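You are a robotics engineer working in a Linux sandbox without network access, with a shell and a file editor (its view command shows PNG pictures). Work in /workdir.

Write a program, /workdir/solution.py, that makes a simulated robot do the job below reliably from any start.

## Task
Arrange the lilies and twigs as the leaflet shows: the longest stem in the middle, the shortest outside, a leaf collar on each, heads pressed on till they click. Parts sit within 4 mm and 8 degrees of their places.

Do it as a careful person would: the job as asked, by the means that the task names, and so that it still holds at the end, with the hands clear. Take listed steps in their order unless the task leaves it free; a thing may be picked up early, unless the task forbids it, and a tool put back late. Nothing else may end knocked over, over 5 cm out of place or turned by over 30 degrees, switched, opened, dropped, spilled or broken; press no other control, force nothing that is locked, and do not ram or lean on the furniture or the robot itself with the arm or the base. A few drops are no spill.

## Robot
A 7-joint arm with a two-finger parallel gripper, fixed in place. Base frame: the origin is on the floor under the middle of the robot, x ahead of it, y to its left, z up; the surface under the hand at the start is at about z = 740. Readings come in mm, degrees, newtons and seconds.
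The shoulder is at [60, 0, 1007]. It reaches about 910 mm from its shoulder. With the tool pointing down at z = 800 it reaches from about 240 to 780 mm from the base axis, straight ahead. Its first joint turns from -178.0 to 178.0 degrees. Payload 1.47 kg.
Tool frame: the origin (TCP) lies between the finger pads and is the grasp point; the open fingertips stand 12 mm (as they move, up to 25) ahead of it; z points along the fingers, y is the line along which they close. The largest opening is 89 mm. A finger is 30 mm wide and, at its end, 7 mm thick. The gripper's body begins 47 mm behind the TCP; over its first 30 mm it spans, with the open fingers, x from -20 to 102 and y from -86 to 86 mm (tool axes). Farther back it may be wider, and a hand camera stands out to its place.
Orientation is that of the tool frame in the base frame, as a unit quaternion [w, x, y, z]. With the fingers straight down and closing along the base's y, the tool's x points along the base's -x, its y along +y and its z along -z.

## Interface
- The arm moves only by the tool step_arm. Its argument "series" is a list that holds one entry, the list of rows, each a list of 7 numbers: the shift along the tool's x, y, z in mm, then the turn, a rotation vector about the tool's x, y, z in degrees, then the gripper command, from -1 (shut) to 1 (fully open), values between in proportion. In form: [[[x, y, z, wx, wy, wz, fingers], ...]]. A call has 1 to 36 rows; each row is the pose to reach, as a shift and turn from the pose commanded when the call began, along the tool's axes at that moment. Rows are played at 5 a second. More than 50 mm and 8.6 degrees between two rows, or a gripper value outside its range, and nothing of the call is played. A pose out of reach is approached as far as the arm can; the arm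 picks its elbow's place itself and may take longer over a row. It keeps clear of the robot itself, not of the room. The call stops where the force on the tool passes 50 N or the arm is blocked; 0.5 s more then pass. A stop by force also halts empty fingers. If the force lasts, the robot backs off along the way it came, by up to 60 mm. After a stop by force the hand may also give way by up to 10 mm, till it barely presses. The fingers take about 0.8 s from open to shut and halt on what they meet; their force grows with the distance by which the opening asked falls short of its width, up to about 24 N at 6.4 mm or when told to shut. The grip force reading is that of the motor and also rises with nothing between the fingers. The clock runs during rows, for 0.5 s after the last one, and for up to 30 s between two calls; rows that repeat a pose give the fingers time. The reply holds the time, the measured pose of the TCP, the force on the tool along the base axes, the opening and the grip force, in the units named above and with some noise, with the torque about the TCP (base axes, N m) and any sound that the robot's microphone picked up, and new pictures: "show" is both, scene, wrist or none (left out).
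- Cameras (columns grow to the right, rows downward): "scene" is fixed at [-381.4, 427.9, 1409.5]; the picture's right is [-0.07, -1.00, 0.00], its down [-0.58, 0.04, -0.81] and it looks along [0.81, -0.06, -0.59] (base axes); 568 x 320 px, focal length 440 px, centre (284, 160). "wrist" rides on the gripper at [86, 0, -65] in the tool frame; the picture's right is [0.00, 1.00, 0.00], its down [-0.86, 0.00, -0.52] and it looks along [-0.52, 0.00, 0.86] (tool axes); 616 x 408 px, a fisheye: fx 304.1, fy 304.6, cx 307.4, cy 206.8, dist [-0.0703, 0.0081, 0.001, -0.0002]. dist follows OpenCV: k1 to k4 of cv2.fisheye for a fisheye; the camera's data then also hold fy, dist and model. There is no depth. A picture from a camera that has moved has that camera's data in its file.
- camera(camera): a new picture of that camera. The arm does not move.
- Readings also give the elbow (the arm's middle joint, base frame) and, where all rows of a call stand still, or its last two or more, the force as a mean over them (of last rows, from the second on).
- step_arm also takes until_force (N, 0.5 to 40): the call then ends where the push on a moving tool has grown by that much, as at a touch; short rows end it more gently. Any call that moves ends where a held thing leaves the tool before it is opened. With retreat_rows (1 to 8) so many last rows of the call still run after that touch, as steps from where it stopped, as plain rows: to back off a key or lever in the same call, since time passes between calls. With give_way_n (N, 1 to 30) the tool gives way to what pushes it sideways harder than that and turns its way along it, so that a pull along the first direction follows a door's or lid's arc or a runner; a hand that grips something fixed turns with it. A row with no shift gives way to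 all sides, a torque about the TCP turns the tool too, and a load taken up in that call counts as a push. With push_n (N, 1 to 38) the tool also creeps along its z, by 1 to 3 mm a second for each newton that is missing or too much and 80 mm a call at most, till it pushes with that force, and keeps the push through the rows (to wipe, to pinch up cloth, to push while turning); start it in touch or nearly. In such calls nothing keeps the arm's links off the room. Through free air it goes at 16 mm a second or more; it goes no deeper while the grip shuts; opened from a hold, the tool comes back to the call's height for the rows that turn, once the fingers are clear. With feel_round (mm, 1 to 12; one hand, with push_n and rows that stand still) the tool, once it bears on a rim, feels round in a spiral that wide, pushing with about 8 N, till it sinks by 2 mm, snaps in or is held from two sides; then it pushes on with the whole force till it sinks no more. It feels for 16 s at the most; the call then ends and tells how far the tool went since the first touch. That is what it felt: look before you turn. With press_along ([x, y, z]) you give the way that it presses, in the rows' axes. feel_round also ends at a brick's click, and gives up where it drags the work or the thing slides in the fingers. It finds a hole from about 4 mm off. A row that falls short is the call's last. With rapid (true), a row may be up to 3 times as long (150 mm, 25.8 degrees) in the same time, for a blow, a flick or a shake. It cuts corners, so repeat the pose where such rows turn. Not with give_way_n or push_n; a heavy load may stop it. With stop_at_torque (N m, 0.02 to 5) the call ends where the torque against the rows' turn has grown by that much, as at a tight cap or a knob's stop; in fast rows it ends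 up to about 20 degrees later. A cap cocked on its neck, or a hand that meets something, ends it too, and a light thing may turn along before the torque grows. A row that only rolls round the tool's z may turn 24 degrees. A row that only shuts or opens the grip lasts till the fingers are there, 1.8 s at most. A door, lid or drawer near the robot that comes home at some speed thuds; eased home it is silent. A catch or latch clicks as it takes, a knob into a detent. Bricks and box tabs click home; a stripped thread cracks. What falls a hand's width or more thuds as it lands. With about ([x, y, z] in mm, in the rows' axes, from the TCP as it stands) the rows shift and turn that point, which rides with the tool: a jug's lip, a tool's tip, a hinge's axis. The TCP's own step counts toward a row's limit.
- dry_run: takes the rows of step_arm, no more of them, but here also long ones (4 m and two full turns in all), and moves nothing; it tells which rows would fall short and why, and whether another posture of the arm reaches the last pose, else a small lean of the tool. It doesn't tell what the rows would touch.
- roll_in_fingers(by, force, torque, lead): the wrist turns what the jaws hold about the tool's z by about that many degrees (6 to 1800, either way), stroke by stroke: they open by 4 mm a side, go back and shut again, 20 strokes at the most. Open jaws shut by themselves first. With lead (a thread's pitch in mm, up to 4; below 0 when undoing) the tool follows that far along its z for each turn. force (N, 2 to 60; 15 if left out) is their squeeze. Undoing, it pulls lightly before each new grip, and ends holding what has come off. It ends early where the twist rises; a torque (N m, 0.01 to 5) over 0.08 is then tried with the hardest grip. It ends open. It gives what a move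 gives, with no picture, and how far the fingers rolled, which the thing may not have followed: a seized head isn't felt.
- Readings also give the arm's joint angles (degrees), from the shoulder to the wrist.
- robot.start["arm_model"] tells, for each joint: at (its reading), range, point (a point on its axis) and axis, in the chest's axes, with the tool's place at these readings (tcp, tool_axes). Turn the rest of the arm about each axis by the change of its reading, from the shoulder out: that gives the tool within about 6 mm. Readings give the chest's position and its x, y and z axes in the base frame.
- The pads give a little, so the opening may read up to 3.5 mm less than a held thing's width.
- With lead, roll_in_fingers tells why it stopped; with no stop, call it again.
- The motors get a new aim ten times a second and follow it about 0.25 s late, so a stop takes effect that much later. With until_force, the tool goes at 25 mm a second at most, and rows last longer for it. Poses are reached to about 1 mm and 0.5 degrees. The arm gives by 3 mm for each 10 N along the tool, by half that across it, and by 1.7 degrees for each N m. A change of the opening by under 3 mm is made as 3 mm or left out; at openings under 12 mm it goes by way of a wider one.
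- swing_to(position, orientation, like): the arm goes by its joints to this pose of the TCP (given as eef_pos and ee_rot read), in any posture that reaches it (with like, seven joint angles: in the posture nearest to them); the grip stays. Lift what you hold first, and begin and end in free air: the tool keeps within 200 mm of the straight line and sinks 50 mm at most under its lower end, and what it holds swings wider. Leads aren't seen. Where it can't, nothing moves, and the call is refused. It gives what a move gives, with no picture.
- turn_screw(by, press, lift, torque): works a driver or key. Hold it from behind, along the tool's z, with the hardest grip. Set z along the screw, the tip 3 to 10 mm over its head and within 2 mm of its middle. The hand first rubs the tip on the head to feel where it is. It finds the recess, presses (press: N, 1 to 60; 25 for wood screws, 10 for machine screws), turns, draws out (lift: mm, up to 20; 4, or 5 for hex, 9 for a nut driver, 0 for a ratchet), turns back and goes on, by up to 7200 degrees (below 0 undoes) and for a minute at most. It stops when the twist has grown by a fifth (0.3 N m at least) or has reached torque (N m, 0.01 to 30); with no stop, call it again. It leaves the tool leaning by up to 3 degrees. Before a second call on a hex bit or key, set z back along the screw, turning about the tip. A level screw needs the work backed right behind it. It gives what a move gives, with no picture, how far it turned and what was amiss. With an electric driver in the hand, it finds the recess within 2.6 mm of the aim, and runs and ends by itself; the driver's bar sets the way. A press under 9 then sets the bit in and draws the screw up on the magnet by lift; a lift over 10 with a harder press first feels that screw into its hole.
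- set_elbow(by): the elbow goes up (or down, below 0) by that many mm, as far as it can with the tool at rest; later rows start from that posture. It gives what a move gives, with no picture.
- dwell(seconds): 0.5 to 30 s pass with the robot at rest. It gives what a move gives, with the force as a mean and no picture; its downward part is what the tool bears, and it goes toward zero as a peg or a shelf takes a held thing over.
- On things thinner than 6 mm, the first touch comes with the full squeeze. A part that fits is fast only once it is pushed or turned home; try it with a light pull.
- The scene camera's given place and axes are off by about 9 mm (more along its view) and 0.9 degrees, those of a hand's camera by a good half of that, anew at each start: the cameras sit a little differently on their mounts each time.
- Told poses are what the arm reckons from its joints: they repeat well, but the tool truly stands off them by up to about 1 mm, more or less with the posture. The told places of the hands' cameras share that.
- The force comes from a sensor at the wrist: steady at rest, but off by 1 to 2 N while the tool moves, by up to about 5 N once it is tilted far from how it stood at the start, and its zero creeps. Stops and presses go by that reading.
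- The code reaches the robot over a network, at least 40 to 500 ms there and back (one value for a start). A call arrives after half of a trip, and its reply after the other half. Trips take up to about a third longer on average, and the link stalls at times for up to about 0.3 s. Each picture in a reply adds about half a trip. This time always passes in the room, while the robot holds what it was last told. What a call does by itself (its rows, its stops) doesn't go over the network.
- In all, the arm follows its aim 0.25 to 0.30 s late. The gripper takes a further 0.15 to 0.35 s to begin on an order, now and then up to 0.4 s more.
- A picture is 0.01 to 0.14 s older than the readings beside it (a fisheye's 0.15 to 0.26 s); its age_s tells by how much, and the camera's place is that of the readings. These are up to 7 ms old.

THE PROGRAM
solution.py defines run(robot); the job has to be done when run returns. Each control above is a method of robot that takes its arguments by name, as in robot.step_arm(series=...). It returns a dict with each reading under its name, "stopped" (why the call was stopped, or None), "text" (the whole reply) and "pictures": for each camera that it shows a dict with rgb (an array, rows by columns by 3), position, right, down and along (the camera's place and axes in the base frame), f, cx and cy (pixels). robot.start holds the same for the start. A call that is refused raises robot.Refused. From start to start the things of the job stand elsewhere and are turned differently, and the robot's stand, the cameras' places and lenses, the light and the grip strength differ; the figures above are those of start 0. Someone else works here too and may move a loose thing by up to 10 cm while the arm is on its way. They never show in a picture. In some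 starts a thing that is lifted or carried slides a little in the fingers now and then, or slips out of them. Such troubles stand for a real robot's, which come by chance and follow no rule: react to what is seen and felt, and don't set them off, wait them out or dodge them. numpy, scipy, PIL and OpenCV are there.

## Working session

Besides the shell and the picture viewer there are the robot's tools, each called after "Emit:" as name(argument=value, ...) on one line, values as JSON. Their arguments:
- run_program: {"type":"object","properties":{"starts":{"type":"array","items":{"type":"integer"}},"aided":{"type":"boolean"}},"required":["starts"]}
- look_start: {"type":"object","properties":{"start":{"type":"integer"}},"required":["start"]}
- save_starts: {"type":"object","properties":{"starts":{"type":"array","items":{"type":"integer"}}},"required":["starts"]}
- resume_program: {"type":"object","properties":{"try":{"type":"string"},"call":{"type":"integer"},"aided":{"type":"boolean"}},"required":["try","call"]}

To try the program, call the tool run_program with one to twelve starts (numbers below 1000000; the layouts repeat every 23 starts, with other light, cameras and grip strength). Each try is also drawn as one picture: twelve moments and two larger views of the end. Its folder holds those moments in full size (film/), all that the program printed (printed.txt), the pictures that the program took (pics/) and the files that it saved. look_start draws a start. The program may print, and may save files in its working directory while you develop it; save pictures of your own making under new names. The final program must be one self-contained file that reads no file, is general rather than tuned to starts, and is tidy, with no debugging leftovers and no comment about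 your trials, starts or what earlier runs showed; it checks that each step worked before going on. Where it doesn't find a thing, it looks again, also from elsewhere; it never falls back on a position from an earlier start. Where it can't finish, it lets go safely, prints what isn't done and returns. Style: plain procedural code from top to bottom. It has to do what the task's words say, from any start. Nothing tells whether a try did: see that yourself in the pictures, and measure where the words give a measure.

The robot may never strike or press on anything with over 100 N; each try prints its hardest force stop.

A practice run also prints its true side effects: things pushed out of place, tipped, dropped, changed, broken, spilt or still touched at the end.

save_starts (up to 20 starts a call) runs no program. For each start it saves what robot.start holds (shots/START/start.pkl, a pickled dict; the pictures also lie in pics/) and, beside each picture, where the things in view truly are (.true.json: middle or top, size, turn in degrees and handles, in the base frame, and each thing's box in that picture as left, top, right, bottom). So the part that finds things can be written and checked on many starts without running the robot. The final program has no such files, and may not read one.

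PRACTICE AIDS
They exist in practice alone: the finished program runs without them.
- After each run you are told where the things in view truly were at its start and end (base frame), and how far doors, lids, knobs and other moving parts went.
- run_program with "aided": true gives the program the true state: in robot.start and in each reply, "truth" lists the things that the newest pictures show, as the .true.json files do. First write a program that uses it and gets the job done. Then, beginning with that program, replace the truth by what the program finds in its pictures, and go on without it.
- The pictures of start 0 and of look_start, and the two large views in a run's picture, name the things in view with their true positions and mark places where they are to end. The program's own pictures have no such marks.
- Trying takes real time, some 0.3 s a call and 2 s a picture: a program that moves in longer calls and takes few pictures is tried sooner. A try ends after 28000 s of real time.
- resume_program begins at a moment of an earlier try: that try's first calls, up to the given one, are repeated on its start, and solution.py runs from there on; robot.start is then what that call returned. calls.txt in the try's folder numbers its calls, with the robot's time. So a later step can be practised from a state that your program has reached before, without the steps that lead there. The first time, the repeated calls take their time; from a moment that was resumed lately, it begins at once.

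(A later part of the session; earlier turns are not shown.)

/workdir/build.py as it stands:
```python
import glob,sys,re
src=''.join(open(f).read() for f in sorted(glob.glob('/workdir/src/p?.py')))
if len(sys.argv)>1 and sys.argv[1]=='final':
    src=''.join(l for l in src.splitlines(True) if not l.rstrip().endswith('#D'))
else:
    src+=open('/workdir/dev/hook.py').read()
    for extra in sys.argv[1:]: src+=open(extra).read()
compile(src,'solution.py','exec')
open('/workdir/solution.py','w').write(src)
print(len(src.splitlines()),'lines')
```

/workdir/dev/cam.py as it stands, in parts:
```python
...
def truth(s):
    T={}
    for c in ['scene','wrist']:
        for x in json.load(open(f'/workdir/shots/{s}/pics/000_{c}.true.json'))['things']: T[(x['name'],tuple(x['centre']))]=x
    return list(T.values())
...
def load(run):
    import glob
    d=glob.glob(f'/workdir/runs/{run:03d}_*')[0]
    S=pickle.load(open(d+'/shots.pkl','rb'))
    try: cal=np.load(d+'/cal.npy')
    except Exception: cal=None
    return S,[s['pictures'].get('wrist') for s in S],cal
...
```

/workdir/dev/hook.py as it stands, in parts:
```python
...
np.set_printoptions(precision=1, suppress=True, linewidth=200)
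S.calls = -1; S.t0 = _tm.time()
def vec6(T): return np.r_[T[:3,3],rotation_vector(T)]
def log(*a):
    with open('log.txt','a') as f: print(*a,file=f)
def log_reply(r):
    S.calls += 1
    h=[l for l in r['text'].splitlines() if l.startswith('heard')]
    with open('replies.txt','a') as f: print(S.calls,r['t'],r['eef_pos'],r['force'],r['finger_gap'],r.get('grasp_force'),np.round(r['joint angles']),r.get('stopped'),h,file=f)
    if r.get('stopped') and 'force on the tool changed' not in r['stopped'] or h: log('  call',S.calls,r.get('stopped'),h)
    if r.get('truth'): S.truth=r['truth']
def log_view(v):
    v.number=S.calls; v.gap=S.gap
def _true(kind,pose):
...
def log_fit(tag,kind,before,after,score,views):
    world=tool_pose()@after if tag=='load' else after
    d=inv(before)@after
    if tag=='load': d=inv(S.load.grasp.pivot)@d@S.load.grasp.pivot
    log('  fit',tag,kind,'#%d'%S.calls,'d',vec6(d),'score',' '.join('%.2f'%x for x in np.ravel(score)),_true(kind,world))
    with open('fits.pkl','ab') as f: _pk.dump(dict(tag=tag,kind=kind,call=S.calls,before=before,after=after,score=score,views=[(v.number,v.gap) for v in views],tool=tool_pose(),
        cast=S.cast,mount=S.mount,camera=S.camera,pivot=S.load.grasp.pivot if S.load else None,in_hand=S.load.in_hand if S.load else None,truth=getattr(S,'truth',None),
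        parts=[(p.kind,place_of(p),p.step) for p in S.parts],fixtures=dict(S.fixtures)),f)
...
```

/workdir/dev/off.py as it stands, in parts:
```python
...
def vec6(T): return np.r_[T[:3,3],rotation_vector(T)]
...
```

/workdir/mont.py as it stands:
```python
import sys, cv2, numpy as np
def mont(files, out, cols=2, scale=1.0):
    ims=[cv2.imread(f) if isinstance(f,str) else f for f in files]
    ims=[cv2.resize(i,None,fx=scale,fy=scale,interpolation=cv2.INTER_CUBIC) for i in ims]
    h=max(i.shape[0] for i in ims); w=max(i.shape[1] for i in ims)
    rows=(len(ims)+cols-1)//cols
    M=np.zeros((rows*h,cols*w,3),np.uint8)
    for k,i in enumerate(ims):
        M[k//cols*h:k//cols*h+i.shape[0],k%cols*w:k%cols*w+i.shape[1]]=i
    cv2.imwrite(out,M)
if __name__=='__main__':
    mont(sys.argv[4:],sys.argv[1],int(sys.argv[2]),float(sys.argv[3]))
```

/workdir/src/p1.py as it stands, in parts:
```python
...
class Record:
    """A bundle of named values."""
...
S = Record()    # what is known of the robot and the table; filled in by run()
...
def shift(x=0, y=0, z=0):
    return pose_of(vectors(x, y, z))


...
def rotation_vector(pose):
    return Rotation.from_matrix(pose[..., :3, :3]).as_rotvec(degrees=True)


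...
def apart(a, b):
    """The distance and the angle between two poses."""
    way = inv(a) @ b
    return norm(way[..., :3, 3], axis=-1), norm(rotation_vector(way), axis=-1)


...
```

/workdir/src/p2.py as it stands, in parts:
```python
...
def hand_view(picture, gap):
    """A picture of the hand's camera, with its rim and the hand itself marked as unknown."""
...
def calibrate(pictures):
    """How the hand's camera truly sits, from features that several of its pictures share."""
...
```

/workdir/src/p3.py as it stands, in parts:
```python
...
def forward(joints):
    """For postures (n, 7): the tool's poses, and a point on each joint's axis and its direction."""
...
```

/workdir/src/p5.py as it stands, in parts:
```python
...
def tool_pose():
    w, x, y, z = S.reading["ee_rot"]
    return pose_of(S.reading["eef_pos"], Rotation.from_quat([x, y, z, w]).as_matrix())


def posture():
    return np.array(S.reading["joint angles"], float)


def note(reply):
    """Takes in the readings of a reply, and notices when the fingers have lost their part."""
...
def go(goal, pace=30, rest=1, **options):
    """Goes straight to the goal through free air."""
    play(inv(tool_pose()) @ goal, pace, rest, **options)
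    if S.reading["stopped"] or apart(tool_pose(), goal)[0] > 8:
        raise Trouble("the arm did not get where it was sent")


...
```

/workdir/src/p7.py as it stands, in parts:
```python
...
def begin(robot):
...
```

```bash
cd /workdir; cut -c1-190 runs/015_start0/log.txt | sed -n '1,75p'
```

```text
  found twig True [348.  621.  805.3] 0.57 [ 0. -0.  1.]
  found twig True [228.  618.  805.3] 0.45 [0. 0. 1.]
  found twig True [279.  678.  805.3] 0.52 [ 0. -0.  1.]
  found twig True [297.  561.  805.3] 0.45 [ 0. -0.  1.]
  found short True [129.  522.  805.3] 0.59 [0. 0. 1.]
  found medium True [222.  447.  805.3] 0.61 [ 0. -0.  1.]
  found short True [177.  483.  805.3] 0.56 [-0.  0.  1.]
  found medium True [168.  570.  805.3] 0.60 [ 0. -0.  1.]
  found long True [213.  531.  805.3] 0.65 [ 0. -0.  1.]
  found yellow False [606.  114.  776.3] 0.74 [ 0.7 -0.7  0.3]
  found yellow False [ 729.  -117.   752.3] 0.56 [-0.6  0.8  0.3]
  found white False [816.  237.  764.3] 0.65 [1.  0.2 0.2]
  found white False [417.  129.  752.3] 0.69 [ 0.9 -0.1  0.3]
  found white False [633.  -42.  764.3] 0.67 [-0.9 -0.4  0.2]
  found collar True [741.   93.  754.3] 0.78 [-0. -0.  1.]
  found collar True [336.  141.  742.3] 0.81 [-0.  0.  1.]
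  found collar True [657.  219.  754.3] 0.78 [-0. -0.  1.]
  found collar True [282.  216.  742.3] 0.77 [0. 0. 1.]
  found collar True [546.  417.  742.3] 0.78 [-0.  0.  1.]
world call 27 t 69.3 mount [0.5, 0.4, 7.13, 0.1, 0.11, -0.24] table 734.3378847116171 {} stand [420.  328.2 734.3   0.    0.  -60. ]
=== step 0 ('twig', 5, 0) call 27
plan twig [348.7 622.  847.5] n 12 (array([182. ,  12. ,   0. ,  24.4,   0. ]), np.float64(6.7), '18+5', array([69.6, 40.4,  0.1, 53.1, -9.9, 81.4, 67.4]))
plan twig [229.4 616.7 846.2] n 24 (array([182. ,   0. ,   0. ,  24.4,   0. ]), np.float64(6.7), '7+5', array([74.5, 36.8,  0. , 57.1,  0.1, 86.3, 80.6]))
plan twig [278.8 679.1 846.3] n 13 (array([182. ,  12. ,   0. ,  24.4,   0. ]), np.float64(6.7), '17+5', array([76.6, 51.6, -0.5, 34.3, -8.9, 87.8, 60.6]))
plan twig [299.2 559.8 845.6] n 23 (array([182. ,   0. ,   0. ,  24.4,   0. ]), np.float64(6.7), '7+5', array([ 66. ,  27.7,  -0.1,  71.5,   1.4,  80.8, -66.1]))
  fit part twig #31 d [  -1.7    0.2    0.1   -0.4    0.4 -135.1] score 0.59 ERR [ 1.3 -1.1 -4.6] tilt 1/1 yaw -45/-39.0
plan twig [299.3 558.9 845.6] n 24 (array([182. ,   0. ,   0. ,  24.4,   0. ]), np.float64(6.7), '22+2', array([65.9, 28.4, -0. , 70.4,  1.4, 81.8, 69. ]))
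  fit part twig #35 d [-2.4 -0.7  0.2  0.4 -0.3  7.3] score 0.63 ERR [-1.8 -0.2 -4.4] tilt 1/1 yaw -37/-39.0
plan twig [296.1 559.8 845.9] n 22 (array([182. ,   0. ,   0. ,  24.4,   0. ]), np.float64(6.7), '14+2', array([66.5, 27.6, -0. , 71.5,  1. , 81. , 62.4]))
  fit part twig #38 d [-0.4  0.1 -0.7  0.2  0.1 -2.8] score 0.63 ERR [-2.1 -0.3 -5. ] tilt 1/1 yaw -40/-39.0
plan twig [295.9 559.8 845.2] n 24 (array([182. ,   0. ,   0. ,  24.4,   0. ]), np.float64(6.7), '10+4', array([66.5, 27.2, -0. , 72.3,  1.1, 80.5, 65.1]))
gap 10.0 6.7 [ 0.1 -2.4 -0.6  1.5  0.3 -0.1]
TROUBLE the fingers did not close on the twig as planned
=== step 0 ('twig', 5, 0) call 45
plan twig [348.7 622.  847.5] n 12 (array([182. ,  12. ,   0. ,  24.4,   0. ]), np.float64(6.7), '18+6', array([69.6, 40.4,  0.1, 53.1, -9.9, 81.4, 67.4]))
plan twig [229.4 616.7 846.2] n 24 (array([182. ,   0. ,   0. ,  24.4,   0. ]), np.float64(6.7), '7+5', array([74.5, 36.8,  0. , 57.1,  0.1, 86.3, 80.6]))
plan twig [278.8 679.1 846.3] n 13 (array([182. ,  12. ,   0. ,  24.4,   0. ]), np.float64(6.7), '17+6', array([76.6, 51.6, -0.5, 34.3, -8.9, 87.8, 60.6]))
plan twig [295.9 559.8 845.2] n 24 (array([182. ,  12. ,   0. ,  24.4,   0. ]), np.float64(6.7), '18+6', array([ 72.3,  21.1,   0. ,  83.1, -10.9,  72. ,  74.2]))
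  fit part twig #48 d [-4.2 -2.6 -0.3 -0.4  1.3 -0.3] score 0.63 ERR [-1.1 -0.2 -4.3] tilt 2/1 yaw -48/-39.0
plan twig [226.8 616.8 845.9] n 24 (array([182. ,   0. ,   0. ,  24.4,   0. ]), np.float64(6.7), '9+2', array([73.9, 35.8, -0. , 58.8,  1.5, 85.2, 80.2]))
  fit part twig #51 d [ 0.2  0.2 -0.7  0.3 -0.3  0. ] score 0.61 ERR [-1.7 -0.1 -5. ] tilt 1/1 yaw -48/-39.0
plan twig [226.3 616.9 845.3] n 24 (array([182. ,   0. ,   0. ,  24.4,   0. ]), np.float64(6.7), '8+2', array([74.2, 35.6, -0. , 59.3,  1.1, 84.9, 80.5]))
gap 9.6 6.7 [ 0.3 -2.4 -1.1  1.6  0.1  0.3]
  fit load twig #58 d [ -0.3   0.5  -7.6  -1.6  -0.1 -17.7] score 0.65 0.71 ERR [-1.4 -0.2 -1.2] tilt 2/1 yaw -66/-48.0
  fit stand stand #64 d [-0.5 -1.4  0.   0.   0.   0.5] score 0.55 1.00 
  fit load twig #64 d [-0.1 -0.3  0.2 -0.  -0.2  3. ] score 0.61 0.62 ERR [ 0.1 -1.3 -1.1] tilt 10/10 yaw 3/17.0
  fit socket5 socket #64 d [ 0.3  1.3  0.   0.   0.  -0. ] score 0.63 0.99 
  fit load twig #66 d [-0.2  0.1 -0.2 -0.  -0.1 -1.9] score 0.58 0.57 ERR [-1.2 -1.6 -0.9] tilt 10/10 yaw -1/14.0
  fit socket5 socket #66 d [ 0.1  0.4  0.   0.   0.  -0. ] score 0.63 0.84 
engage (0, 0) False height 4.1 of 27.5 [-0.2, -0.2, 0.0]
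  fit rod5 twig #73 d [-0.1  1.1  0.  -1.7  0.5  0. ] score 0.41 ERR [-0.8 -1.6 -5.3] tilt 12/13 yaw -0/15.0
=== step 1 ('twig', 6, 0) call 73
plan twig [348.7 622.  847.5] n 13 (array([182. ,  12. ,   0. ,  24.4,   0. ]), np.float64(6.7), '18+3', array([69.6, 40.4,  0.1, 53.1, -9.9, 81.4, 67.4]))
plan twig [278.8 679.1 846.3] n 15 (array([182. ,  12. ,   0. ,  24.4,   0. ]), np.float64(6.7), '17+3', array([76.6, 51.6, -0.5, 34.3, -8.9, 87.8, 60.6]))
plan twig [295.9 559.8 845.2] n 24 (array([182. , -12. ,   0. ,  24.4,   0. ]), np.float64(6.7), '18+4', array([61. , 36.8, -0.7, 57.3, 11.8, 92.2, 59. ]))
  fit part twig #76 d [ -0.5  -1.8  -0.8   0.1   0.  -17.8] score 0.57 ERR [-1.5 -0.4 -4.8] tilt 1/1 yaw -43/-39.0
plan twig [277.5 677.7 845.4] n 14 (array([182. ,  24. ,   0. ,  24.4,   0. ]), np.float64(6.7), '44+2', array([ 83.4,  56.2,  -1.7,  29. , -21.4,  91.7,  83.6]))
  fit part twig #79 d [ 0.5  0.3 -0.3 -0.1 -0.1  0.2] score 0.51 ERR [-1.  -0.3 -5.1] tilt 1/1 yaw -43/-39.0
plan twig [278.  677.7 845.1] n 14 (array([182. ,  24. ,   0. ,  24.4,   0. ]), np.float64(6.7), '29+2', array([ 83.3,  56.3,  -1.7,  28.9, -21.4,  91.7,  83.3]))
gap 6.0 6.7 [ 0.5 -0.6 -1.4  0.6  0.   0.1]
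  fit load twig #85 d [ 0.7 -0.   0.1 -1.6  0.2 -0.7] score 0.66 0.65 ERR [-0.7 -0.3 -4.2] tilt 1/2 yaw -44/-47.0
  fit stand stand #91 d [-0.7  1.2  0.   0.   0.  -0.4] score 0.55 0.83 
  fit load twig #91 d [ 0.2 -0.1  0.1 -0.1  0.1  0.9] score 0.46 0.46 ERR [-0.1 -0.4 -3.5] tilt 8/8 yaw 1/-3.0
  fit socket6 socket #91 d [ 0.7  0.3 -0.  -0.   0.  -0. ] score 0.61 0.99 
  fit load twig #93 d [ 0.6  0.1 -0.1  0.3  1.   1.4] score 0.44 0.44 ERR [-1.5 -0.9 -4.5] tilt 9/9 yaw 1/-11.0
  fit socket6 socket #93 d [ 0.4  0.1 -0.  -0.   0.  -0. ] score 0.63 0.87 
engage (0, 0) True height 0.7 of 27.5 [-0.1, 0.0, 3.7]
  fit rod6 twig #100 d [-0.9  0.5  0.  -0.8  2.1 -0. ] score 0.28 ERR [-0.2 -1.3 -5.3] tilt 10/10 yaw -1/-14.0
=== step 2 ('twig', 7, 0) call 100
plan twig [348.7 622.  847.5] n 13 (array([182. ,  12. ,   0. ,  24.4,   0. ]), np.float64(6.7), '18+3', array([69.6, 40.4,  0.1, 53.1, -9.9, 81.4, 67.4]))
plan twig [295.9 559.8 845.2] n 24 (array([182. ,  12. ,   0. ,  24.4,   0. ]), np.float64(6.7), '18+3', array([ 72.3,  21.1,   0. ,  83.1, -10.9,  72. ,  74.2]))
  fit part twig #103 d [ 0.3 -1.  -2.1  0.1 -0.2 -4.5] score 0.59 ERR [-0.1  0.1 -4.8] tilt 1/1 yaw -42/-39.0
plan twig [347.9 621.1 845.4] n 13 (array([182. ,  12. ,   0. ,  24.4,   0. ]), np.float64(6.7), '22+2', array([ 70. ,  41.8,   0.1,  50.9, -10.5,  83. ,  72.1]))
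  fit part twig #106 d [-0.2  0.2 -0.3  0.1 -0.1 -0.5] score 0.56 ERR [-0.5  0.2 -5.1] tilt 1/1 yaw -43/-39.0
plan twig [347.5 621.3 845.2] n 13 (array([182. ,  12. ,   0. ,  24.4,   0. ]), np.float64(6.7), '18+2', array([ 70.1,  41.7,   0.1,  51.1, -10.6,  82.9,  72.8]))
```

View /workdir/runs/015_start0/film.png

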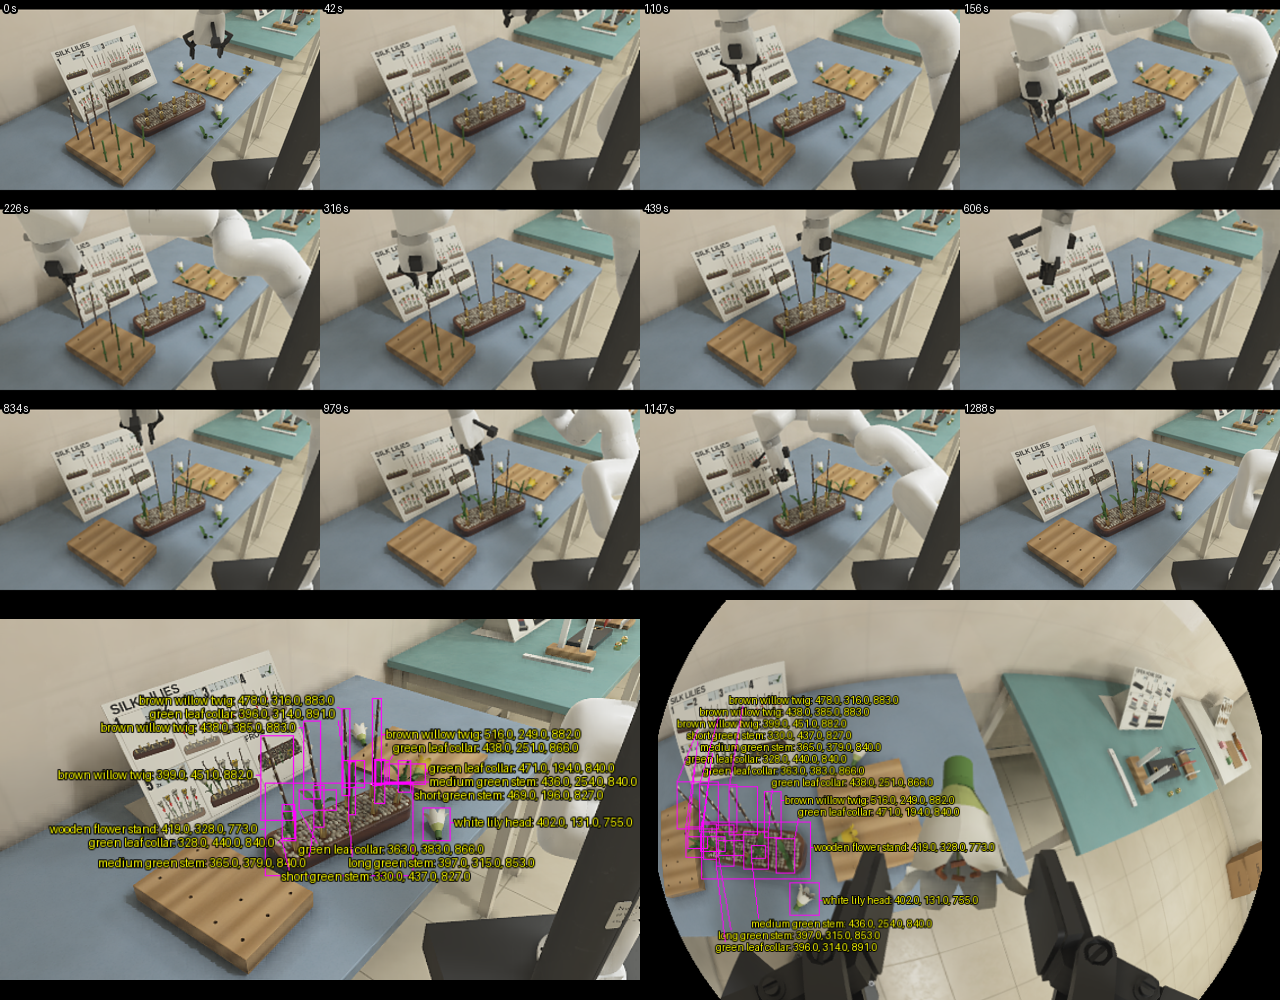

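```bash
cd /workdir; cat >> dev/off.py <<'E'
import json
def rdir(run,start=None):
    return sorted(glob.glob(f'/workdir/runs/{run:03d}_start{"*" if start is None else start}'))[0]
def rpic(d,n):
    p=json.load(open(f'{d}/pics/{n:03d}_wrist.json')); p['rgb']=cv2.imread(f'{d}/pics/{n:03d}_wrist.png')[...,::-1].copy(); return p
def rnums(d): return sorted(int(os.path.basename(f).split('_')[0]) for f in glob.glob(d+'/pics/*_wrist.json'))
def rfits(d):
    out=[]
    with open(d+'/fits.pkl','rb') as f:
        while True:
            try: out.append(pickle.load(f))
            except EOFError: return out
def rviews(d,F,tool=False):
    S.cast,S.mount,S.camera=F['cast'],F['mount'],F['camera']
    V=[hand_view(rpic(d,n),g) for n,g in F['views']]
    return [Record(**{**vars(v),'told':S.camera}) for v in V] if tool else V
E
cat > dev/t8.py <<'E'
exec(open('/workdir/dev/off.py').read())
d=rdir(15); N=[n for n in rnums(d) if 0<n<=27]; print(N)
P=[rpic(d,n) for n in N]
print([ (n,np.round(p['along'],2).tolist(),p['position'][2]) for n,p in zip(N,P)])
print(np.load('dev/cal0.npy'))
print('all',vec6(calibrate(P))); print('no first',vec6(calibrate(P[3:]))); print('no last',vec6(calibrate(P[:-3])))
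N2=[n for n in rnums(d) if 27<n<=300][::5]; print('later',vec6(calibrate([rpic(d,n) for n in N2])))
from cam import truth
print([[t['foot_top_z'][0] for t in truth(s) if 'stand' in t['name']] for s in range(23)])
E
OMP_NUM_THREADS=1 python dev/t8.py; head -28 runs/015_start0/replies.txt | cut -c1-150
```

```text
[1, 2, 3, 9, 11, 14, 17, 19, 22, 24, 27]
[(1, [0.52, 0.0, -0.85], 1194.1), (2, [0.37, -0.37, -0.86], 1193.4), (3, [0.37, 0.37, -0.85], 1193.7), (9, [-0.38, -0.1, -0.92], 1191.2), (11, [-0.27, -0.28, -0.92], 1190.1), (14, [-0.1, -0.37, -0.92], 1189.9), (17, [0.0, -0.0, -1.0], 1190.7), (19, [0.0, -0.0, -1.0], 1189.7), (22, [-0.01, -0.01, -1.0], 1190.1), (24, [-0.0, -0.0, -1.0], 1190.6), (27, [-0.0, 0.0, -1.0], 1190.0)]
[ 0.39  1.27  5.93  0.16  0.11 -0.21]
all [ 0.01  0.21  8.18  0.13  0.15 -0.23]
no first [ 0.86 -6.7  13.46  0.22  0.11 -0.21]
no last [-0.24  0.41  6.95  0.08  0.2  -0.23]
later [ 0.16  0.52  5.73  0.04  0.16 -0.29]
[[740.0], [740.0], [740.0], [740.0], [740.0], [740.0], [740.0], [740.0], [740.0], [740.0], [740.0], [740.0], [740.0], [740.0], [740.0], [740.0], [740.0], [740.0], [740.0], [740.0], [740.0], [740.0], [740.0]]
0 0.0 [413.5, 207.4, 1020.2] [0.0, 0.0, 0.0] 88.8 0.0 [  54.  -14.  -22.  122.   -5.   71. -145.] None []
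1 1.9 [413.4, 207.7, 1130.2] [-0.1, 0.0, -0.1] 88.8 0.0 [  54.  -13.  -20.  103.   -4.   89. -146.] None []
2 4.8 [413.5, 207.2, 1129.8] [-0.1, 0.2, -0.2] 88.8 0.1 [  48.  -12.  -15.  103.   -3.   89. -102.] None []
3 9.1 [413.2, 207.5, 1130.1] [0.0, -0.1, -0.2] 88.8 0.0 [ 103.  -26.  -55.  102.  -21.   94. -175.] None []
4 12.0 [381.8, 149.4, 1139.4] [0.1, -0.1, -0.2] 88.8 0.0 [  75.  -33.  -36.  112.  -14.   91. -116.] None []
5 14.1 [341.6, 109.8, 1140.5] [0.1, 0.0, 0.0] 88.8 0.1 [ 45. -40. -17. 122.  -7.  89. -57.] None []
6 16.2 [312.6, 83.4, 1114.6] [-0.1, 0.1, 0.2] 88.8 0.1 [ 18. -47.   1. 133.  -0.  86.   3.] None []
7 17.6 [312.6, 83.6, 1115.7] [0.0, -0.1, -0.3] 88.8 0.0 [ 18. -47.   1. 133.  -0.  86.   3.] None []
8 19.9 [228.1, 229.5, 1114.6] [0.2, -0.1, -0.3] 88.8 0.0 [ 52. -44.   2. 131.   0.  85.   9.] None []
9 21.4 [229.5, 227.5, 1115.2] [-0.3, 0.0, 0.0] 88.8 0.0 [ 52. -44.   2. 131.  -0.  85.   8.] None []
10 24.0 [83.4, 313.3, 1114.9] [-0.2, -0.1, -0.1] 88.8 0.1 [ 83. -38.   2. 127.  -0.  82.  10.] None []
11 25.4 [84.5, 311.4, 1114.6] [0.1, -0.1, 0.0] 88.8 0.1 [ 83. -38.   2. 128.   0.  82.  10.] None []
12 28.2 [52.4, 596.9, 1090.8] [0.2, -0.2, 0.0] 88.8 0.1 [ 87.   1.   5. 108.  -5.  41.  10.] None []
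13 29.6 [52.5, 596.5, 1091.8] [0.3, -0.1, 0.0] 88.8 0.1 [ 87.   1.   5. 108.  -5.  41.  10.] None []
14 31.8 [266.0, 537.1, 1091.0] [0.3, 0.0, -0.1] 88.8 0.1 [ 74.  -4.  -4. 112.  -6.  40.   9.] None []
15 33.2 [263.9, 537.0, 1090.8] [0.2, -0.1, -0.1] 88.8 0.1 [ 74.  -4.  -4. 113.  -6.  40.  10.] None []
16 35.3 [442.5, 404.1, 1090.9] [0.3, -0.1, -0.2] 88.8 0.0 [ 48.  -7.  -1. 117.  -4.  40.   7.] None []
17 36.7 [441.0, 405.0, 1091.3] [0.2, 0.0, -0.1] 88.8 0.1 [ 48.  -7.  -0. 116.  -4.  41.   8.] None []
18 39.7 [557.3, 218.5, 1090.8] [0.1, 0.2, -0.1] 88.8 0.2 [ 23. -10.   1. 119.  -2.  40.   4.] None []
19 41.9 [559.5, 215.0, 1091.7] [0.3, 0.1, -0.3] 88.8 0.1 [ 23. -10.   0. 119.  -2.  40.   3.] None []
20 44.9 [599.3, 1.6, 1091.3] [0.1, 0.4, 0.1] 88.8 0.0 [  0. -10.  -0. 120.   0.  40.   0.] None []
21 47.1 [598.7, -1.8, 1091.2] [0.1, 0.2, -0.1] 88.8 0.0 [  0. -10.  -1. 120.   0.  40.  -0.] None []
22 58.5 [494.9, 280.4, 1082.4] [-0.1, 0.3, -0.1] 88.8 0.1 [ 37.   4.   0.  94. -10.  78.  71.] None []
23 60.0 [495.9, 280.2, 1081.3] [0.2, 0.2, -0.3] 88.8 0.0 [36.  4.  0. 94. -9. 78. 70.] None []
24 63.2 [465.8, 363.6, 1088.3] [0.2, 0.1, -0.2] 88.8 0.1 [ 37.   1.   5. 101.  -1.  63.   5.] None []
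25 64.7 [465.7, 363.4, 1088.3] [0.1, 0.0, -0.2] 88.8 0.1 [ 37.   1.   5. 101.  -1.  64.   5.] None []
26 67.9 [391.5, 411.9, 1081.9] [-0.1, -0.2, 0.2] 88.8 0.0 [ 37.   6.  11.  93.   8.  77. -61.] None []
27 69.3 [391.7, 412.1, 1082.0] [-0.1, 0.0, 0.0] 88.8 0.1 [ 37.   6.  11.  93.   8.  77. -61.] None []
```

```bash
cd /workdir; python - <<'E'
p=open('dev/hook.py').read()
p=p.replace("S.calls = -1;","S.calls = -1; S.pics = -1;").replace("    S.calls += 1\n","    S.calls += 1; S.pics += 'wrist' in (r.get('pictures') or {})\n").replace("v.number=S.calls","v.number=S.pics").replace("'#%d'%S.calls","'#%d p%d'%(S.calls,S.pics)")
open('dev/hook.py','w').write(p)
p=open('dev/off.py').read()
p=p.replace("def rpic(d,n):\n","def rpic(d,n):\n    n=rnums(d)[n]\n")
open('dev/off.py','w').write(p)
E
cat > dev/t8.py <<'E'
exec(open('/workdir/dev/off.py').read())
d=rdir(15)
P=[rpic(d,n) for n in range(1,15)]
print([ (np.round(p['along'],2).tolist(),p['position'][2]) for p in P[-4:]])
print(np.load('dev/cal0.npy'))
print('all',vec6(calibrate(P))); print('no first',vec6(calibrate(P[3:]))); print('no last',vec6(calibrate(P[:-3])))
for k in range(4): print('later',vec6(calibrate([rpic(d,n) for n in range(15+k,150,6)])))
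E
OMP_NUM_THREADS=1 python dev/t8.py; grep -n "=== step 4" -A16 runs/015_start0/log.txt | cut -c1-170 | head -24;  grep -n "=== step 14" -A40 runs/015_start0/log.txt | cut -c1-250 | head -24
```

```text
[([-0.0, 0.0, -1.0], 1190.0), ([-0.31, 0.2, -0.93], 1158.8), ([-0.22, -0.17, -0.96], 1172.0), ([0.11, -0.34, -0.93], 1159.8)]
[ 0.39  1.27  5.93  0.16  0.11 -0.21]
all [ 0.5   0.4   7.13  0.1   0.11 -0.24]
no first [ 1.07  0.89  6.37  0.2   0.06 -0.24]
no last [ 0.01  0.21  8.18  0.13  0.15 -0.23]
later [-0.16  0.62  6.5   0.1   0.16 -0.25]
later [-0.13  0.73  6.14  0.06  0.19 -0.27]
later [ 0.2   0.54  5.76  0.03  0.14 -0.27]
later [ 0.12  0.59  6.17  0.04  0.14 -0.27]
100:=== step 4 ('long', 2, 0) call 155
101-plan long [212.9 531.  815.8] n 86 (array([116. ,   0. ,   0. ,  24.4,   0. ]), np.float64(6.0), '6+3', array([73.8, 16.4,  0. , 98.8,  0.2, 64.7, -1.3]))
102-fixture doubt rack 0.2784380221596131 0.6683937823834197
103-TROUBLE the rack has been moved
104:=== step 4 ('long', 2, 0) call 166
105-plan long [210.2 527.1 815.8] n 86 (array([116. ,   0. ,   0. ,  24.4,   0. ]), np.float64(6.0), '5+3', array([ 74. ,  15.5,   0. , 100. ,   0.2,  64.3,  -0.1]))
106-  fit part long #169 d [ 1.9 -2.2  0.2 -0.5  0.5 -0. ] score 0.58 ERR [-0.2 -1.4 -4.9] tilt 1/0 yaw -1/-40.0
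107-plan long [212.8 525.6 816.1] n 86 (array([116. ,   0. ,   0. ,  24.4,   0. ]), np.float64(6.0), '6+3', array([73.4, 16.1,  0. , 99. ,  0.6, 65.4, -0.8]))
108-  fit part long #172 d [ 0.5 -0.9 -0.7 -0.5 -0.2  0. ] score 0.60 ERR [-0.1 -1.7 -5.6] tilt 1/0 yaw -1/-40.0
109-plan long [212.9 525.3 815.4] n 86 (array([116. ,   0. ,   0. ,  24.4,   0. ]), np.float64(6.0), '6+3', array([73.6, 16.6,  0. , 98.3,  0.2, 66. , -0.4]))
110-gap 6.0 6.0 [ 0.4 -0.8  0.   0.3 -0.2  0.2]
111-  fit load long #178 d [ 0.2 -0.4 -0.1 -0.2  0.3 -0. ] score 0.81 0.82 ERR [ 0.2 -1.7 -5.5] tilt 1/0 yaw -1/-41.0
112-  fit stand stand #181 d [-1.4  0.2  0.   0.   0.  -0.3] score 0.58 0.66 
113-  fit load long #181 d [-0. -0. -0.  0.  0.  0.] score 0.82 0.82 ERR [-0.4 -1.1 -5.5] tilt 0/1 yaw -44/-84.0
114-  fit socket2 socket #181 d [ 0.2 -0.4  0.   0.   0.   0. ] score 0.48 0.99 
115-  fit load long #183 d [-0.1 -0.   0.1 -0.  -0.5 -0. ] score 0.79 0.79 ERR [-0.2 -0.9 -5.1] tilt 1/2 yaw -45/-85.0
116-  fit socket2 socket #183 d [ 0.8  0.2  0.   0.   0.  -0. ] score 0.49 0.87 
117-engage (0, 0) True height 0.4 of 27.5 [-0.9, -1.5, 3.9]
118-  fit rod2 long #190 d [ 0.3  0.4  0.   2.2  0.1 -0. ] score 0.60 ERR [ 0.4 -1.1 -5.7] tilt 2/2 yaw -45/-85.0
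119-=== step 5 ('medium', 1, 0) call 190
120-plan medium [217.7 442.2 803.7] n 90 (array([91. ,  0. ,  0. , 24.4,  0. ]), np.float64(6.0), '6+6', array([ 70.3,   2.4,  -0. , 121.1,   0. ,  56.4,  -3.6]))
296:=== step 14 ('white', 0, 0) call 514
297-plan white [799.4 232.4 752.7] n 0 None
298-plan white [401.1 132.3 753.2] n 2 (array([ 61.5, -75. ,   0. ,   6. ,   1. ]), np.float64(49.6), '75+31', array([  7.5,  -5.5,  -2.1, 150.6,  44.9,  36.6, 147.2]))
299-plan white [646.9 -35.8 763.6] n 12 (array([ 61.5, -25. ,   0. ,  12. ,   0. ]), np.float64(56.0), '35+8', array([-25. ,  29.3,  -4.4, 143.6, -51.6, -50.1,  -8.4]))
300-  fit part white #521 d [-1.4  0.6  1.1 -0.5  1.  -0.9] score 0.80 ERR [ 242.8 -167.8   10.3] tilt 78/73 yaw -77/-73.0
301-plan white [646.2 -36.2 765. ] n 14 (array([ 61.5, -25. ,   0. ,  12. ,   0. ]), np.float64(56.0), '35+5', array([-26.6,  29.9,  -4.3, 142.1, -55.4, -50.2,  -5.9]))
302-  fit part white #524 d [ 0.   0.3 -0.   0.2  0.   0.2] score 0.78 ERR [ 242.9 -167.9   10.3] tilt 78/73 yaw -77/-73.0
303-plan white [646.3 -36.3 765. ] n 14 (array([ 61.5, -25. ,   0. ,  12. ,   0. ]), np.float64(56.0), '34+5', array([-27. ,  30. ,  -3.7, 142.4, -54.6, -50.4,  -6.9]))
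304-gap 56.0 56.0 [-0.1 -0.3 -0.4 -0.2  0.4  0. ]
305-  fit load white #530 d [-0.4 -0.3 -1.3  0.3 -0.1  0.7] score 0.81 0.81 ERR [ 243.9 -167.9   64.7] tilt 78/73 yaw -76/-73.0
306-refused it found no way there; nothing moved [-31.6  11.2   4.4 123.5 -92.8 -34.9  45.5] [ 59.1  28.5   0.4  59.4   3.7 120.4  33.9]
307-refused it found no way there; nothing moved [-31.6  11.2   4.4 123.5 -92.8 -34.9  45.5] [ -5.7 -10.2   0.   86.5  -0.  103.7  -0.8]
308-refused it found no way there; nothing moved [-31.6  11.2   4.4 123.5 -92.8 -34.9  45.5] [ 25.8  -9.2   0.   85.5  -0.  103.7   3.3]
309-refused it found no way there; nothing moved [-31.6  11.2   4.4 123.5 -92.8 -34.9  45.5] [ 62.2  -4.5   0.   80.5  -0.  103.9   6.8]
310-TROUBLE there is no free way to the next place
311:=== step 14 ('white', 0, 0) call 532
312-refused it found no way there; nothing moved [ -33.1    4.8    2.1  125.6 -100.   -38.7   51.8] [ 59.1  28.5   0.4  59.4   3.7 120.4  33.9]
313-refused it found no way there; nothing moved [ -27.     5.6    1.6   77.5 -139.3  -59.6  110.7] [ -7.3 -10.1   0.   86.4  -0.  103.7  -1. ]
314-refused it found no way there; nothing moved [ -27.     5.6    1.6   77.5 -139.3  -59.6  110.7] [ 28.3  -9.    0.   85.3  -0.  103.7   3.6]
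315-refused it found no way there; nothing moved [ -27.     5.6    1.6   77.5 -139.3  -59.6  110.7] [ 62.2  -4.5   0.   80.5  -0.  103.9   6.8]
316-TROUBLE there is no free way to the next place
317:=== step 14 ('white', 0, 0) call 534
318-refused it found no way there; nothing moved [ -27.6    7.9   -0.6   61.2 -141.5  -72.1  118.1] [ 59.   36.3   0.3  55.5   3.5 116.6  33.4]
319-refused it found no way there; nothing moved [ -24.9   23.3   -3.4   27.5 -142.8  -86.2  130.2] [ -9.2 -10.1   0.   86.4  -0.  103.7  -1.2]
```

```bash
cd /workdir; cat > dev/x1.py <<'E'

def run(robot):
    begin(robot)
    S.outline=np.array([[0,-900],[900,-900],[900,900],[0,900.]])
    go(shift(z=120)@tool_pose())
    rng=np.random.default_rng(1); out=[]
    while len(out)<170:
        q=np.array([rng.uniform(-25,45),rng.uniform(-30,30),rng.uniform(-25,25),rng.uniform(60,140),rng.uniform(-110,110),rng.uniform(-70,125),rng.uniform(-150,150)])
        q0=posture(); d=np.abs(q-q0).max()
        if rng.random()<.6: q=q0+(q-q0)*min(1,70/d)
        way=forward(np.linspace(q0,q,20))[0]
        if way[:,2,3].min()<1120 or norm(way[:,:2,3],axis=1).max()>720 or norm(way[:,:2,3],axis=1).min()<250: continue
        T=way[-1]; x,y,z,w=Rotation.from_matrix(T[:3,:3]).as_quat().tolist()
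        seg=np.linspace(way[0,:3,3],way[-1,:3,3],50); dev=norm(way[:,None,:3,3]-seg,axis=-1).min(1).max(); sink=way[[0,-1],2,3].min()-way[:,2,3].min()
        try:
            note(robot.swing_to(position=T[:3,3].tolist(),orientation=[w,x,y,z],like=q.tolist())); r=posture()
        except robot.Refused as e: r=None
        out.append((q0,q,r,dev,sink))
    _pk.dump(out,open('sw.pkl','wb'))
E
python build.py dev/x1.py
```

```text
1907 lines
```

Emit:
run_program(starts=[19])

```text
start 19: the program ran to its end; ended at 458 s after 171 calls; force stops 0; side effects: none; picture: runs/016_start19/film.png
truly, at the start (base frame, mm): wooden flower stand middle [575.0, -14.0, 773.0], turned -91.0 degrees; short green stem middle [405.0, 349.0, 796.0], turned -88.0 degrees; green leaf collar middle [430.0, -17.0, 755.0], turned -78.0 degrees; medium green stem middle [465.0, 351.0, 808.0], turned -88.0 degrees; green leaf collar middle [675.0, -31.0, 755.0], turned 73.0 degrees; long green stem middle [467.0, 291.0, 821.0], turned -88.0 degrees; green leaf collar middle [663.0, -464.0, 755.0], turned -34.0 degrees; medium green stem middle [410.0, 229.0, 808.0], turned -88.0 degrees; green leaf collar middle [513.0, -506.0, 755.0], turned -177.0 degrees; short green stem middle [407.0, 289.0, 796.0], turned -88.0 degrees; green leaf collar middle [342.0, -243.0, 755.0], turned 125.0 degrees; brown willow twig middle [542.0, 337.0, 852.0], turned -88.0 degrees; brown willow twig middle [545.0, 247.0, 852.0], turned -88.0 degrees; brown willow twig middle [621.0, 340.0, 852.0], turned -88.0 degrees; brown willow twig middle [625.0, 250.0, 852.0], turned -88.0 degrees; white lily head middle [391.0, -76.0, 755.0], turned 170.0 degrees
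truly, at the end (base frame, mm): wooden flower stand middle [575.0, -14.0, 773.0], turned -91.0 degrees; short green stem middle [405.0, 349.0, 796.0], turned -88.0 degrees; green leaf collar middle [430.0, -17.0, 755.0], turned -78.0 degrees; medium green stem middle [465.0, 351.0, 808.0], turned -88.0 degrees; green leaf collar middle [675.0, -31.0, 755.0], turned 73.0 degrees; long green stem middle [467.0, 291.0, 821.0], turned -88.0 degrees; green leaf collar middle [663.0, -464.0, 755.0], turned -34.0 degrees; medium green stem middle [410.0, 229.0, 808.0], turned -88.0 degrees; green leaf collar middle [513.0, -506.0, 755.0], turned -177.0 degrees; short green stem middle [407.0, 289.0, 796.0], turned -88.0 degrees; green leaf collar middle [342.0, -243.0, 755.0], turned 125.0 degrees; brown willow twig middle [542.0, 337.0, 852.0], turned -88.0 degrees; brown willow twig middle [545.0, 247.0, 852.0], turned -88.0 degrees; brown willow twig middle [621.0, 340.0, 852.0], turned -88.0 degrees; brown willow twig middle [625.0, 250.0, 852.0], turned -88.0 degrees; white lily head middle [391.0, -76.0, 755.0], turned 170.0 degrees
```

```bash
cd /workdir; python - <<'E'
import pickle,numpy as np
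np.set_printoptions(precision=0,suppress=True,linewidth=200)
o=pickle.load(open('runs/016_start19/sw.pkl','rb'))
print(len(o),sum(r is None for _,_,r,_,_ in o))
for q0,q,r,dev,sink in o:
    if r is None: print('REF',q0,q,'%.0f %.0f'%(dev,sink))
print('dev from like',np.percentile([np.abs(r-q).max() for _,q,r,_,_ in o if r is not None],[50,75,90,95,100]))
for q0,q,r,dev,sink in o:
    if r is not None and np.abs(r-q).max()>25: print('far',q0,q,r)
print('ok max dev,sink',max(d for _,_,r,d,_ in o if r is not None),max(d for _,_,r,_,d in o if r is not None))
E
```

```text
170 2
REF [-11.  17.   2.  83.  60. 106.   7.] [  0.  -9.  17.  71. -10.  42. -52.] 71 0
REF [  2. -28. -12.  72. -69. 121.  24.] [  2. -25. -11.  88. -50.  51.  21.] 44 0
dev from like [  2.   5.  11.  31. 180.]
far [ 44.  14.  18.  64.  39.  16. -24.] [ -3.   1. -12.  91.   7. -39. -67.] [ 90. -16. -85.  89.  16. -42. -99.]
far [  6. -11.  -0. 110.  32.  16. -31.] [  4.  11.  -9. 109.  50. -45. -52.] [ -18.   -3.    2.  107. -129.   27.  120.]
far [ 27. -24.  24. 114. -96.  92. 142.] [-24.  -2.   4. 131.   1. -55. 130.] [-96.  44. 106. 129.  17. -61.  71.]
far [ 28.  -8.  13.  64.  99. -30.  -6.] [  1. -15.  22. 116.  29. -51.  23.] [-37.  58. 133. 106.  14. -80. -61.]
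far [-37.  58. 133. 106.  14. -80. -61.] [-26.  45.  81. 102. -31. -46.   9.] [-24.  74. 111. 108.  -9. -36. -47.]
far [ 38.  -2.  22.  99.  72. -51. -22.] [ 45.   1. -21. 120.  33. -41. -87.] [ 19.   0.   5. 120.  33. -41. -88.]
far [ 16. -13.  11. 114. -82.  52.  38.] [ 25.  -5.   0. 119.  19. -27.  -9.] [120. -23. -72. 111.  50. -40. -60.]
far [  6.  -2.  10.  79.  42.  36. -27.] [-13. -11.  10. 109.   7. -34. -61.] [ 107.  -42.  -54.   99.   35.  -54. -146.]
far [-20. -19.   6.  74. -63.  45.  44.] [  8.   3.  -6.  69. -38. -13. -26.] [ -9.   5.   9.  62. -63. -12.  -1.]
far [  19.  -27.  -22.   84.  -12.  111. -134.] [ 18. -15.  21.  90.  74. -17.  20.] [-15. -21.  42.  87.  98.  -6.   8.]
far [-15. -21.  42.  87.  98.  -6.   8.] [ 35.  -9. -14. 112.  31. -61.  31.] [  -3.  -27.    9.  112. -149.   37. -143.]
ok max dev,sink 295.32700373234326 161.45901814578906
```

```bash
cd /workdir; cat > dev/x1.py <<'E'

def follow(poses):
    while len(poses):
        steps=inv(tool_pose())@poses[:35]
        n=max(1,int(np.argmax(np.r_[norm(rotation_vector(steps),axis=1)>100,True])))
        rows=np.column_stack([steps[:n,:3,3],rotation_vector(steps[:n]),np.ones(n)])
        note(S.robot.step_arm(series=[rows.tolist()])); poses=poses[n:]
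        if S.reading['stopped']: return S.reading['stopped']
def path(Q):
    J=np.vstack([np.linspace(a,b,int(np.abs(b-a).max())+2) for a,b in zip(Q,Q[1:])]); T=forward(J)[0]
    d,a=apart(T[:-1],T[1:]); c=np.cumsum(np.maximum(d/35,a/5.5)); k=np.r_[np.nonzero(np.diff(np.floor(c)))[0]+1,len(T)-1]
    return T[k]
def run(robot):
    begin(robot); log(S.arm.limits)
    S.outline=np.array([[0,-900],[900,-900],[900,900],[0,900.]])
    go(shift(z=120)@tool_pose())
    rng=np.random.default_rng(1); out=[]
    while len(out)<90:
        q0=posture(); up=q0[5]>0
        q=np.array([rng.uniform(-25,45),rng.uniform(-40,20),rng.uniform(-10,10),rng.uniform(60,140),rng.uniform(-80,80),rng.uniform(-70,-25) if up and rng.random()<.7 else rng.uniform(30,110),rng.uniform(-120,120)])
        Q=[q0,q]; mode=0
        if q[5]*q0[5]<0 and rng.random()<.6:
            m=(q0+q)/2; m[2]=m[4]=0; a=m.copy(); b=m.copy(); a[5]=np.sign(q0[5])*30; b[5]=-a[5]; Q=[q0,a,b,q]; mode=1
        way=path(Q)
        if way[:,2,3].min()<min(1100,way[0,2,3]-1) or norm(way[:,:2,3],axis=1).max()>750 or norm(way[:,:2,3],axis=1).min()<250: continue
        t=S.reading['t']; st=follow(way); r=posture()
        out.append((q0,q,r,mode,st,apart(tool_pose(),way[-1]),S.reading['t']-t,len(way)))
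        if np.abs(r-q).max()>60:
            h=np.array([0,-20,0,100,0,100,0.]); T=forward(h[None])[0][0]; x,y,z,w=Rotation.from_matrix(T[:3,:3]).as_quat().tolist()
            try: note(robot.swing_to(position=T[:3,3].tolist(),orientation=[w,x,y,z],like=h.tolist())); log('reset',posture())
            except robot.Refused as e: log('reset refused',r)
    _pk.dump(out,open('sw.pkl','wb'))
E
python build.py dev/x1.py
```

```text
1920 lines
```

Emit:
run_program(starts=[19])

```text
start 19: the program ran to its end; ended at 684 s after 170 calls; force stops 0; side effects: none; picture: runs/017_start19/film.png
truly, at the start (base frame, mm): wooden flower stand middle [575.0, -14.0, 773.0], turned -91.0 degrees; short green stem middle [405.0, 349.0, 796.0], turned -88.0 degrees; green leaf collar middle [430.0, -17.0, 755.0], turned -78.0 degrees; medium green stem middle [465.0, 351.0, 808.0], turned -88.0 degrees; green leaf collar middle [675.0, -31.0, 755.0], turned 73.0 degrees; long green stem middle [467.0, 291.0, 821.0], turned -88.0 degrees; green leaf collar middle [663.0, -464.0, 755.0], turned -34.0 degrees; medium green stem middle [410.0, 229.0, 808.0], turned -88.0 degrees; green leaf collar middle [513.0, -506.0, 755.0], turned -177.0 degrees; short green stem middle [407.0, 289.0, 796.0], turned -88.0 degrees; green leaf collar middle [342.0, -243.0, 755.0], turned 125.0 degrees; brown willow twig middle [542.0, 337.0, 852.0], turned -88.0 degrees; brown willow twig middle [545.0, 247.0, 852.0], turned -88.0 degrees; brown willow twig middle [621.0, 340.0, 852.0], turned -88.0 degrees; brown willow twig middle [625.0, 250.0, 852.0], turned -88.0 degrees; white lily head middle [391.0, -76.0, 755.0], turned 170.0 degrees
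truly, at the end (base frame, mm): wooden flower stand middle [575.0, -14.0, 773.0], turned -91.0 degrees; short green stem middle [405.0, 349.0, 796.0], turned -88.0 degrees; green leaf collar middle [430.0, -17.0, 755.0], turned -78.0 degrees; medium green stem middle [465.0, 351.0, 808.0], turned -88.0 degrees; green leaf collar middle [675.0, -31.0, 755.0], turned 73.0 degrees; long green stem middle [467.0, 291.0, 821.0], turned -88.0 degrees; green leaf collar middle [663.0, -464.0, 755.0], turned -34.0 degrees; medium green stem middle [410.0, 229.0, 808.0], turned -88.0 degrees; green leaf collar middle [513.0, -506.0, 755.0], turned -177.0 degrees; short green stem middle [407.0, 289.0, 796.0], turned -88.0 degrees; green leaf collar middle [342.0, -243.0, 755.0], turned 125.0 degrees; brown willow twig middle [542.0, 337.0, 852.0], turned -88.0 degrees; brown willow twig middle [545.0, 247.0, 852.0], turned -88.0 degrees; brown willow twig middle [621.0, 340.0, 852.0], turned -88.0 degrees; brown willow twig middle [625.0, 250.0, 852.0], turned -88.0 degrees; white lily head middle [391.0, -76.0, 755.0], turned 170.0 degrees
```

```bash
cd /workdir; head -2 runs/017_start19/log.txt; grep -c reset runs/017_start19/log.txt; grep refused runs/017_start19/log.txt; python - <<'E'
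import pickle,numpy as np
np.set_printoptions(precision=0,suppress=True,linewidth=200)
o=pickle.load(open('runs/017_start19/sw.pkl','rb'))
for name,f in (('same',lambda x:x[0][5]*x[1][5]>0),('in0',lambda x:x[0][5]>0>x[1][5] and x[3]==0),('in1',lambda x:x[0][5]>0>x[1][5] and x[3]==1),('out0',lambda x:x[0][5]<0<x[1][5] and x[3]==0),('out1',lambda x:x[0][5]<0<x[1][5] and x[3]==1)):
    g=[x for x in o if f(x)]; print(name,len(g),np.sort([np.abs(x[2]-x[1]).max() for x in g]),'short',sum(x[4] is not None or x[5][0]>5 for x in g))
    for x in g:
        if np.abs(x[2]-x[1]).max()>45 and x[3]==1: print('   ',x[0],x[1],x[2],x[4])
E
```

```text
[[-175. -116. -175.   -3. -175.  -95. -175.]
 [ 175.  118.  175.  181.  175.  178.  175.]]
3
same 13 [ 7. 10. 11. 20. 21. 23. 23. 23. 32. 45. 48. 58. 73.] short 0
in0 14 [ 1.  2.  2.  8. 12. 18. 21. 31. 34. 40. 40. 49. 59. 75.] short 0
in1 25 [ 1.  5.  7.  9. 12. 14. 14. 14. 14. 15. 15. 17. 17. 19. 20. 23. 24. 26. 29. 34. 34. 39. 41. 45. 54.] short 0
    [22.  3. 30. 82. 23. 33. 79.] [  -8.    8.    3.  124.  -16.  -28. -103.] [ 38.  13. -51. 122. -34. -32. -79.] None
    [ 24. -15.   3. 108. -47.  94.  -8.] [  22.  -31.    5.  106.    7.  -40. -105.] [-20. -35.  16. 106. -13. -41. -60.] None
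out0 18 [ 1.  3.  6.  6.  6.  9. 13. 15. 16. 17. 20. 24. 32. 43. 53. 53. 55. 73.] short 0
out1 20 [ 1.  2.  2.  7.  7.  8. 10. 11. 12. 16. 18. 19. 19. 20. 23. 25. 28. 32. 35. 57.] short 0
    [ 52. -29. -31. 136.  21. -45.  36.] [ 39. -38.   1.  97. -70.  81.  85.] [-18. -45.  17. 101. -29.  54.  65.] None
```

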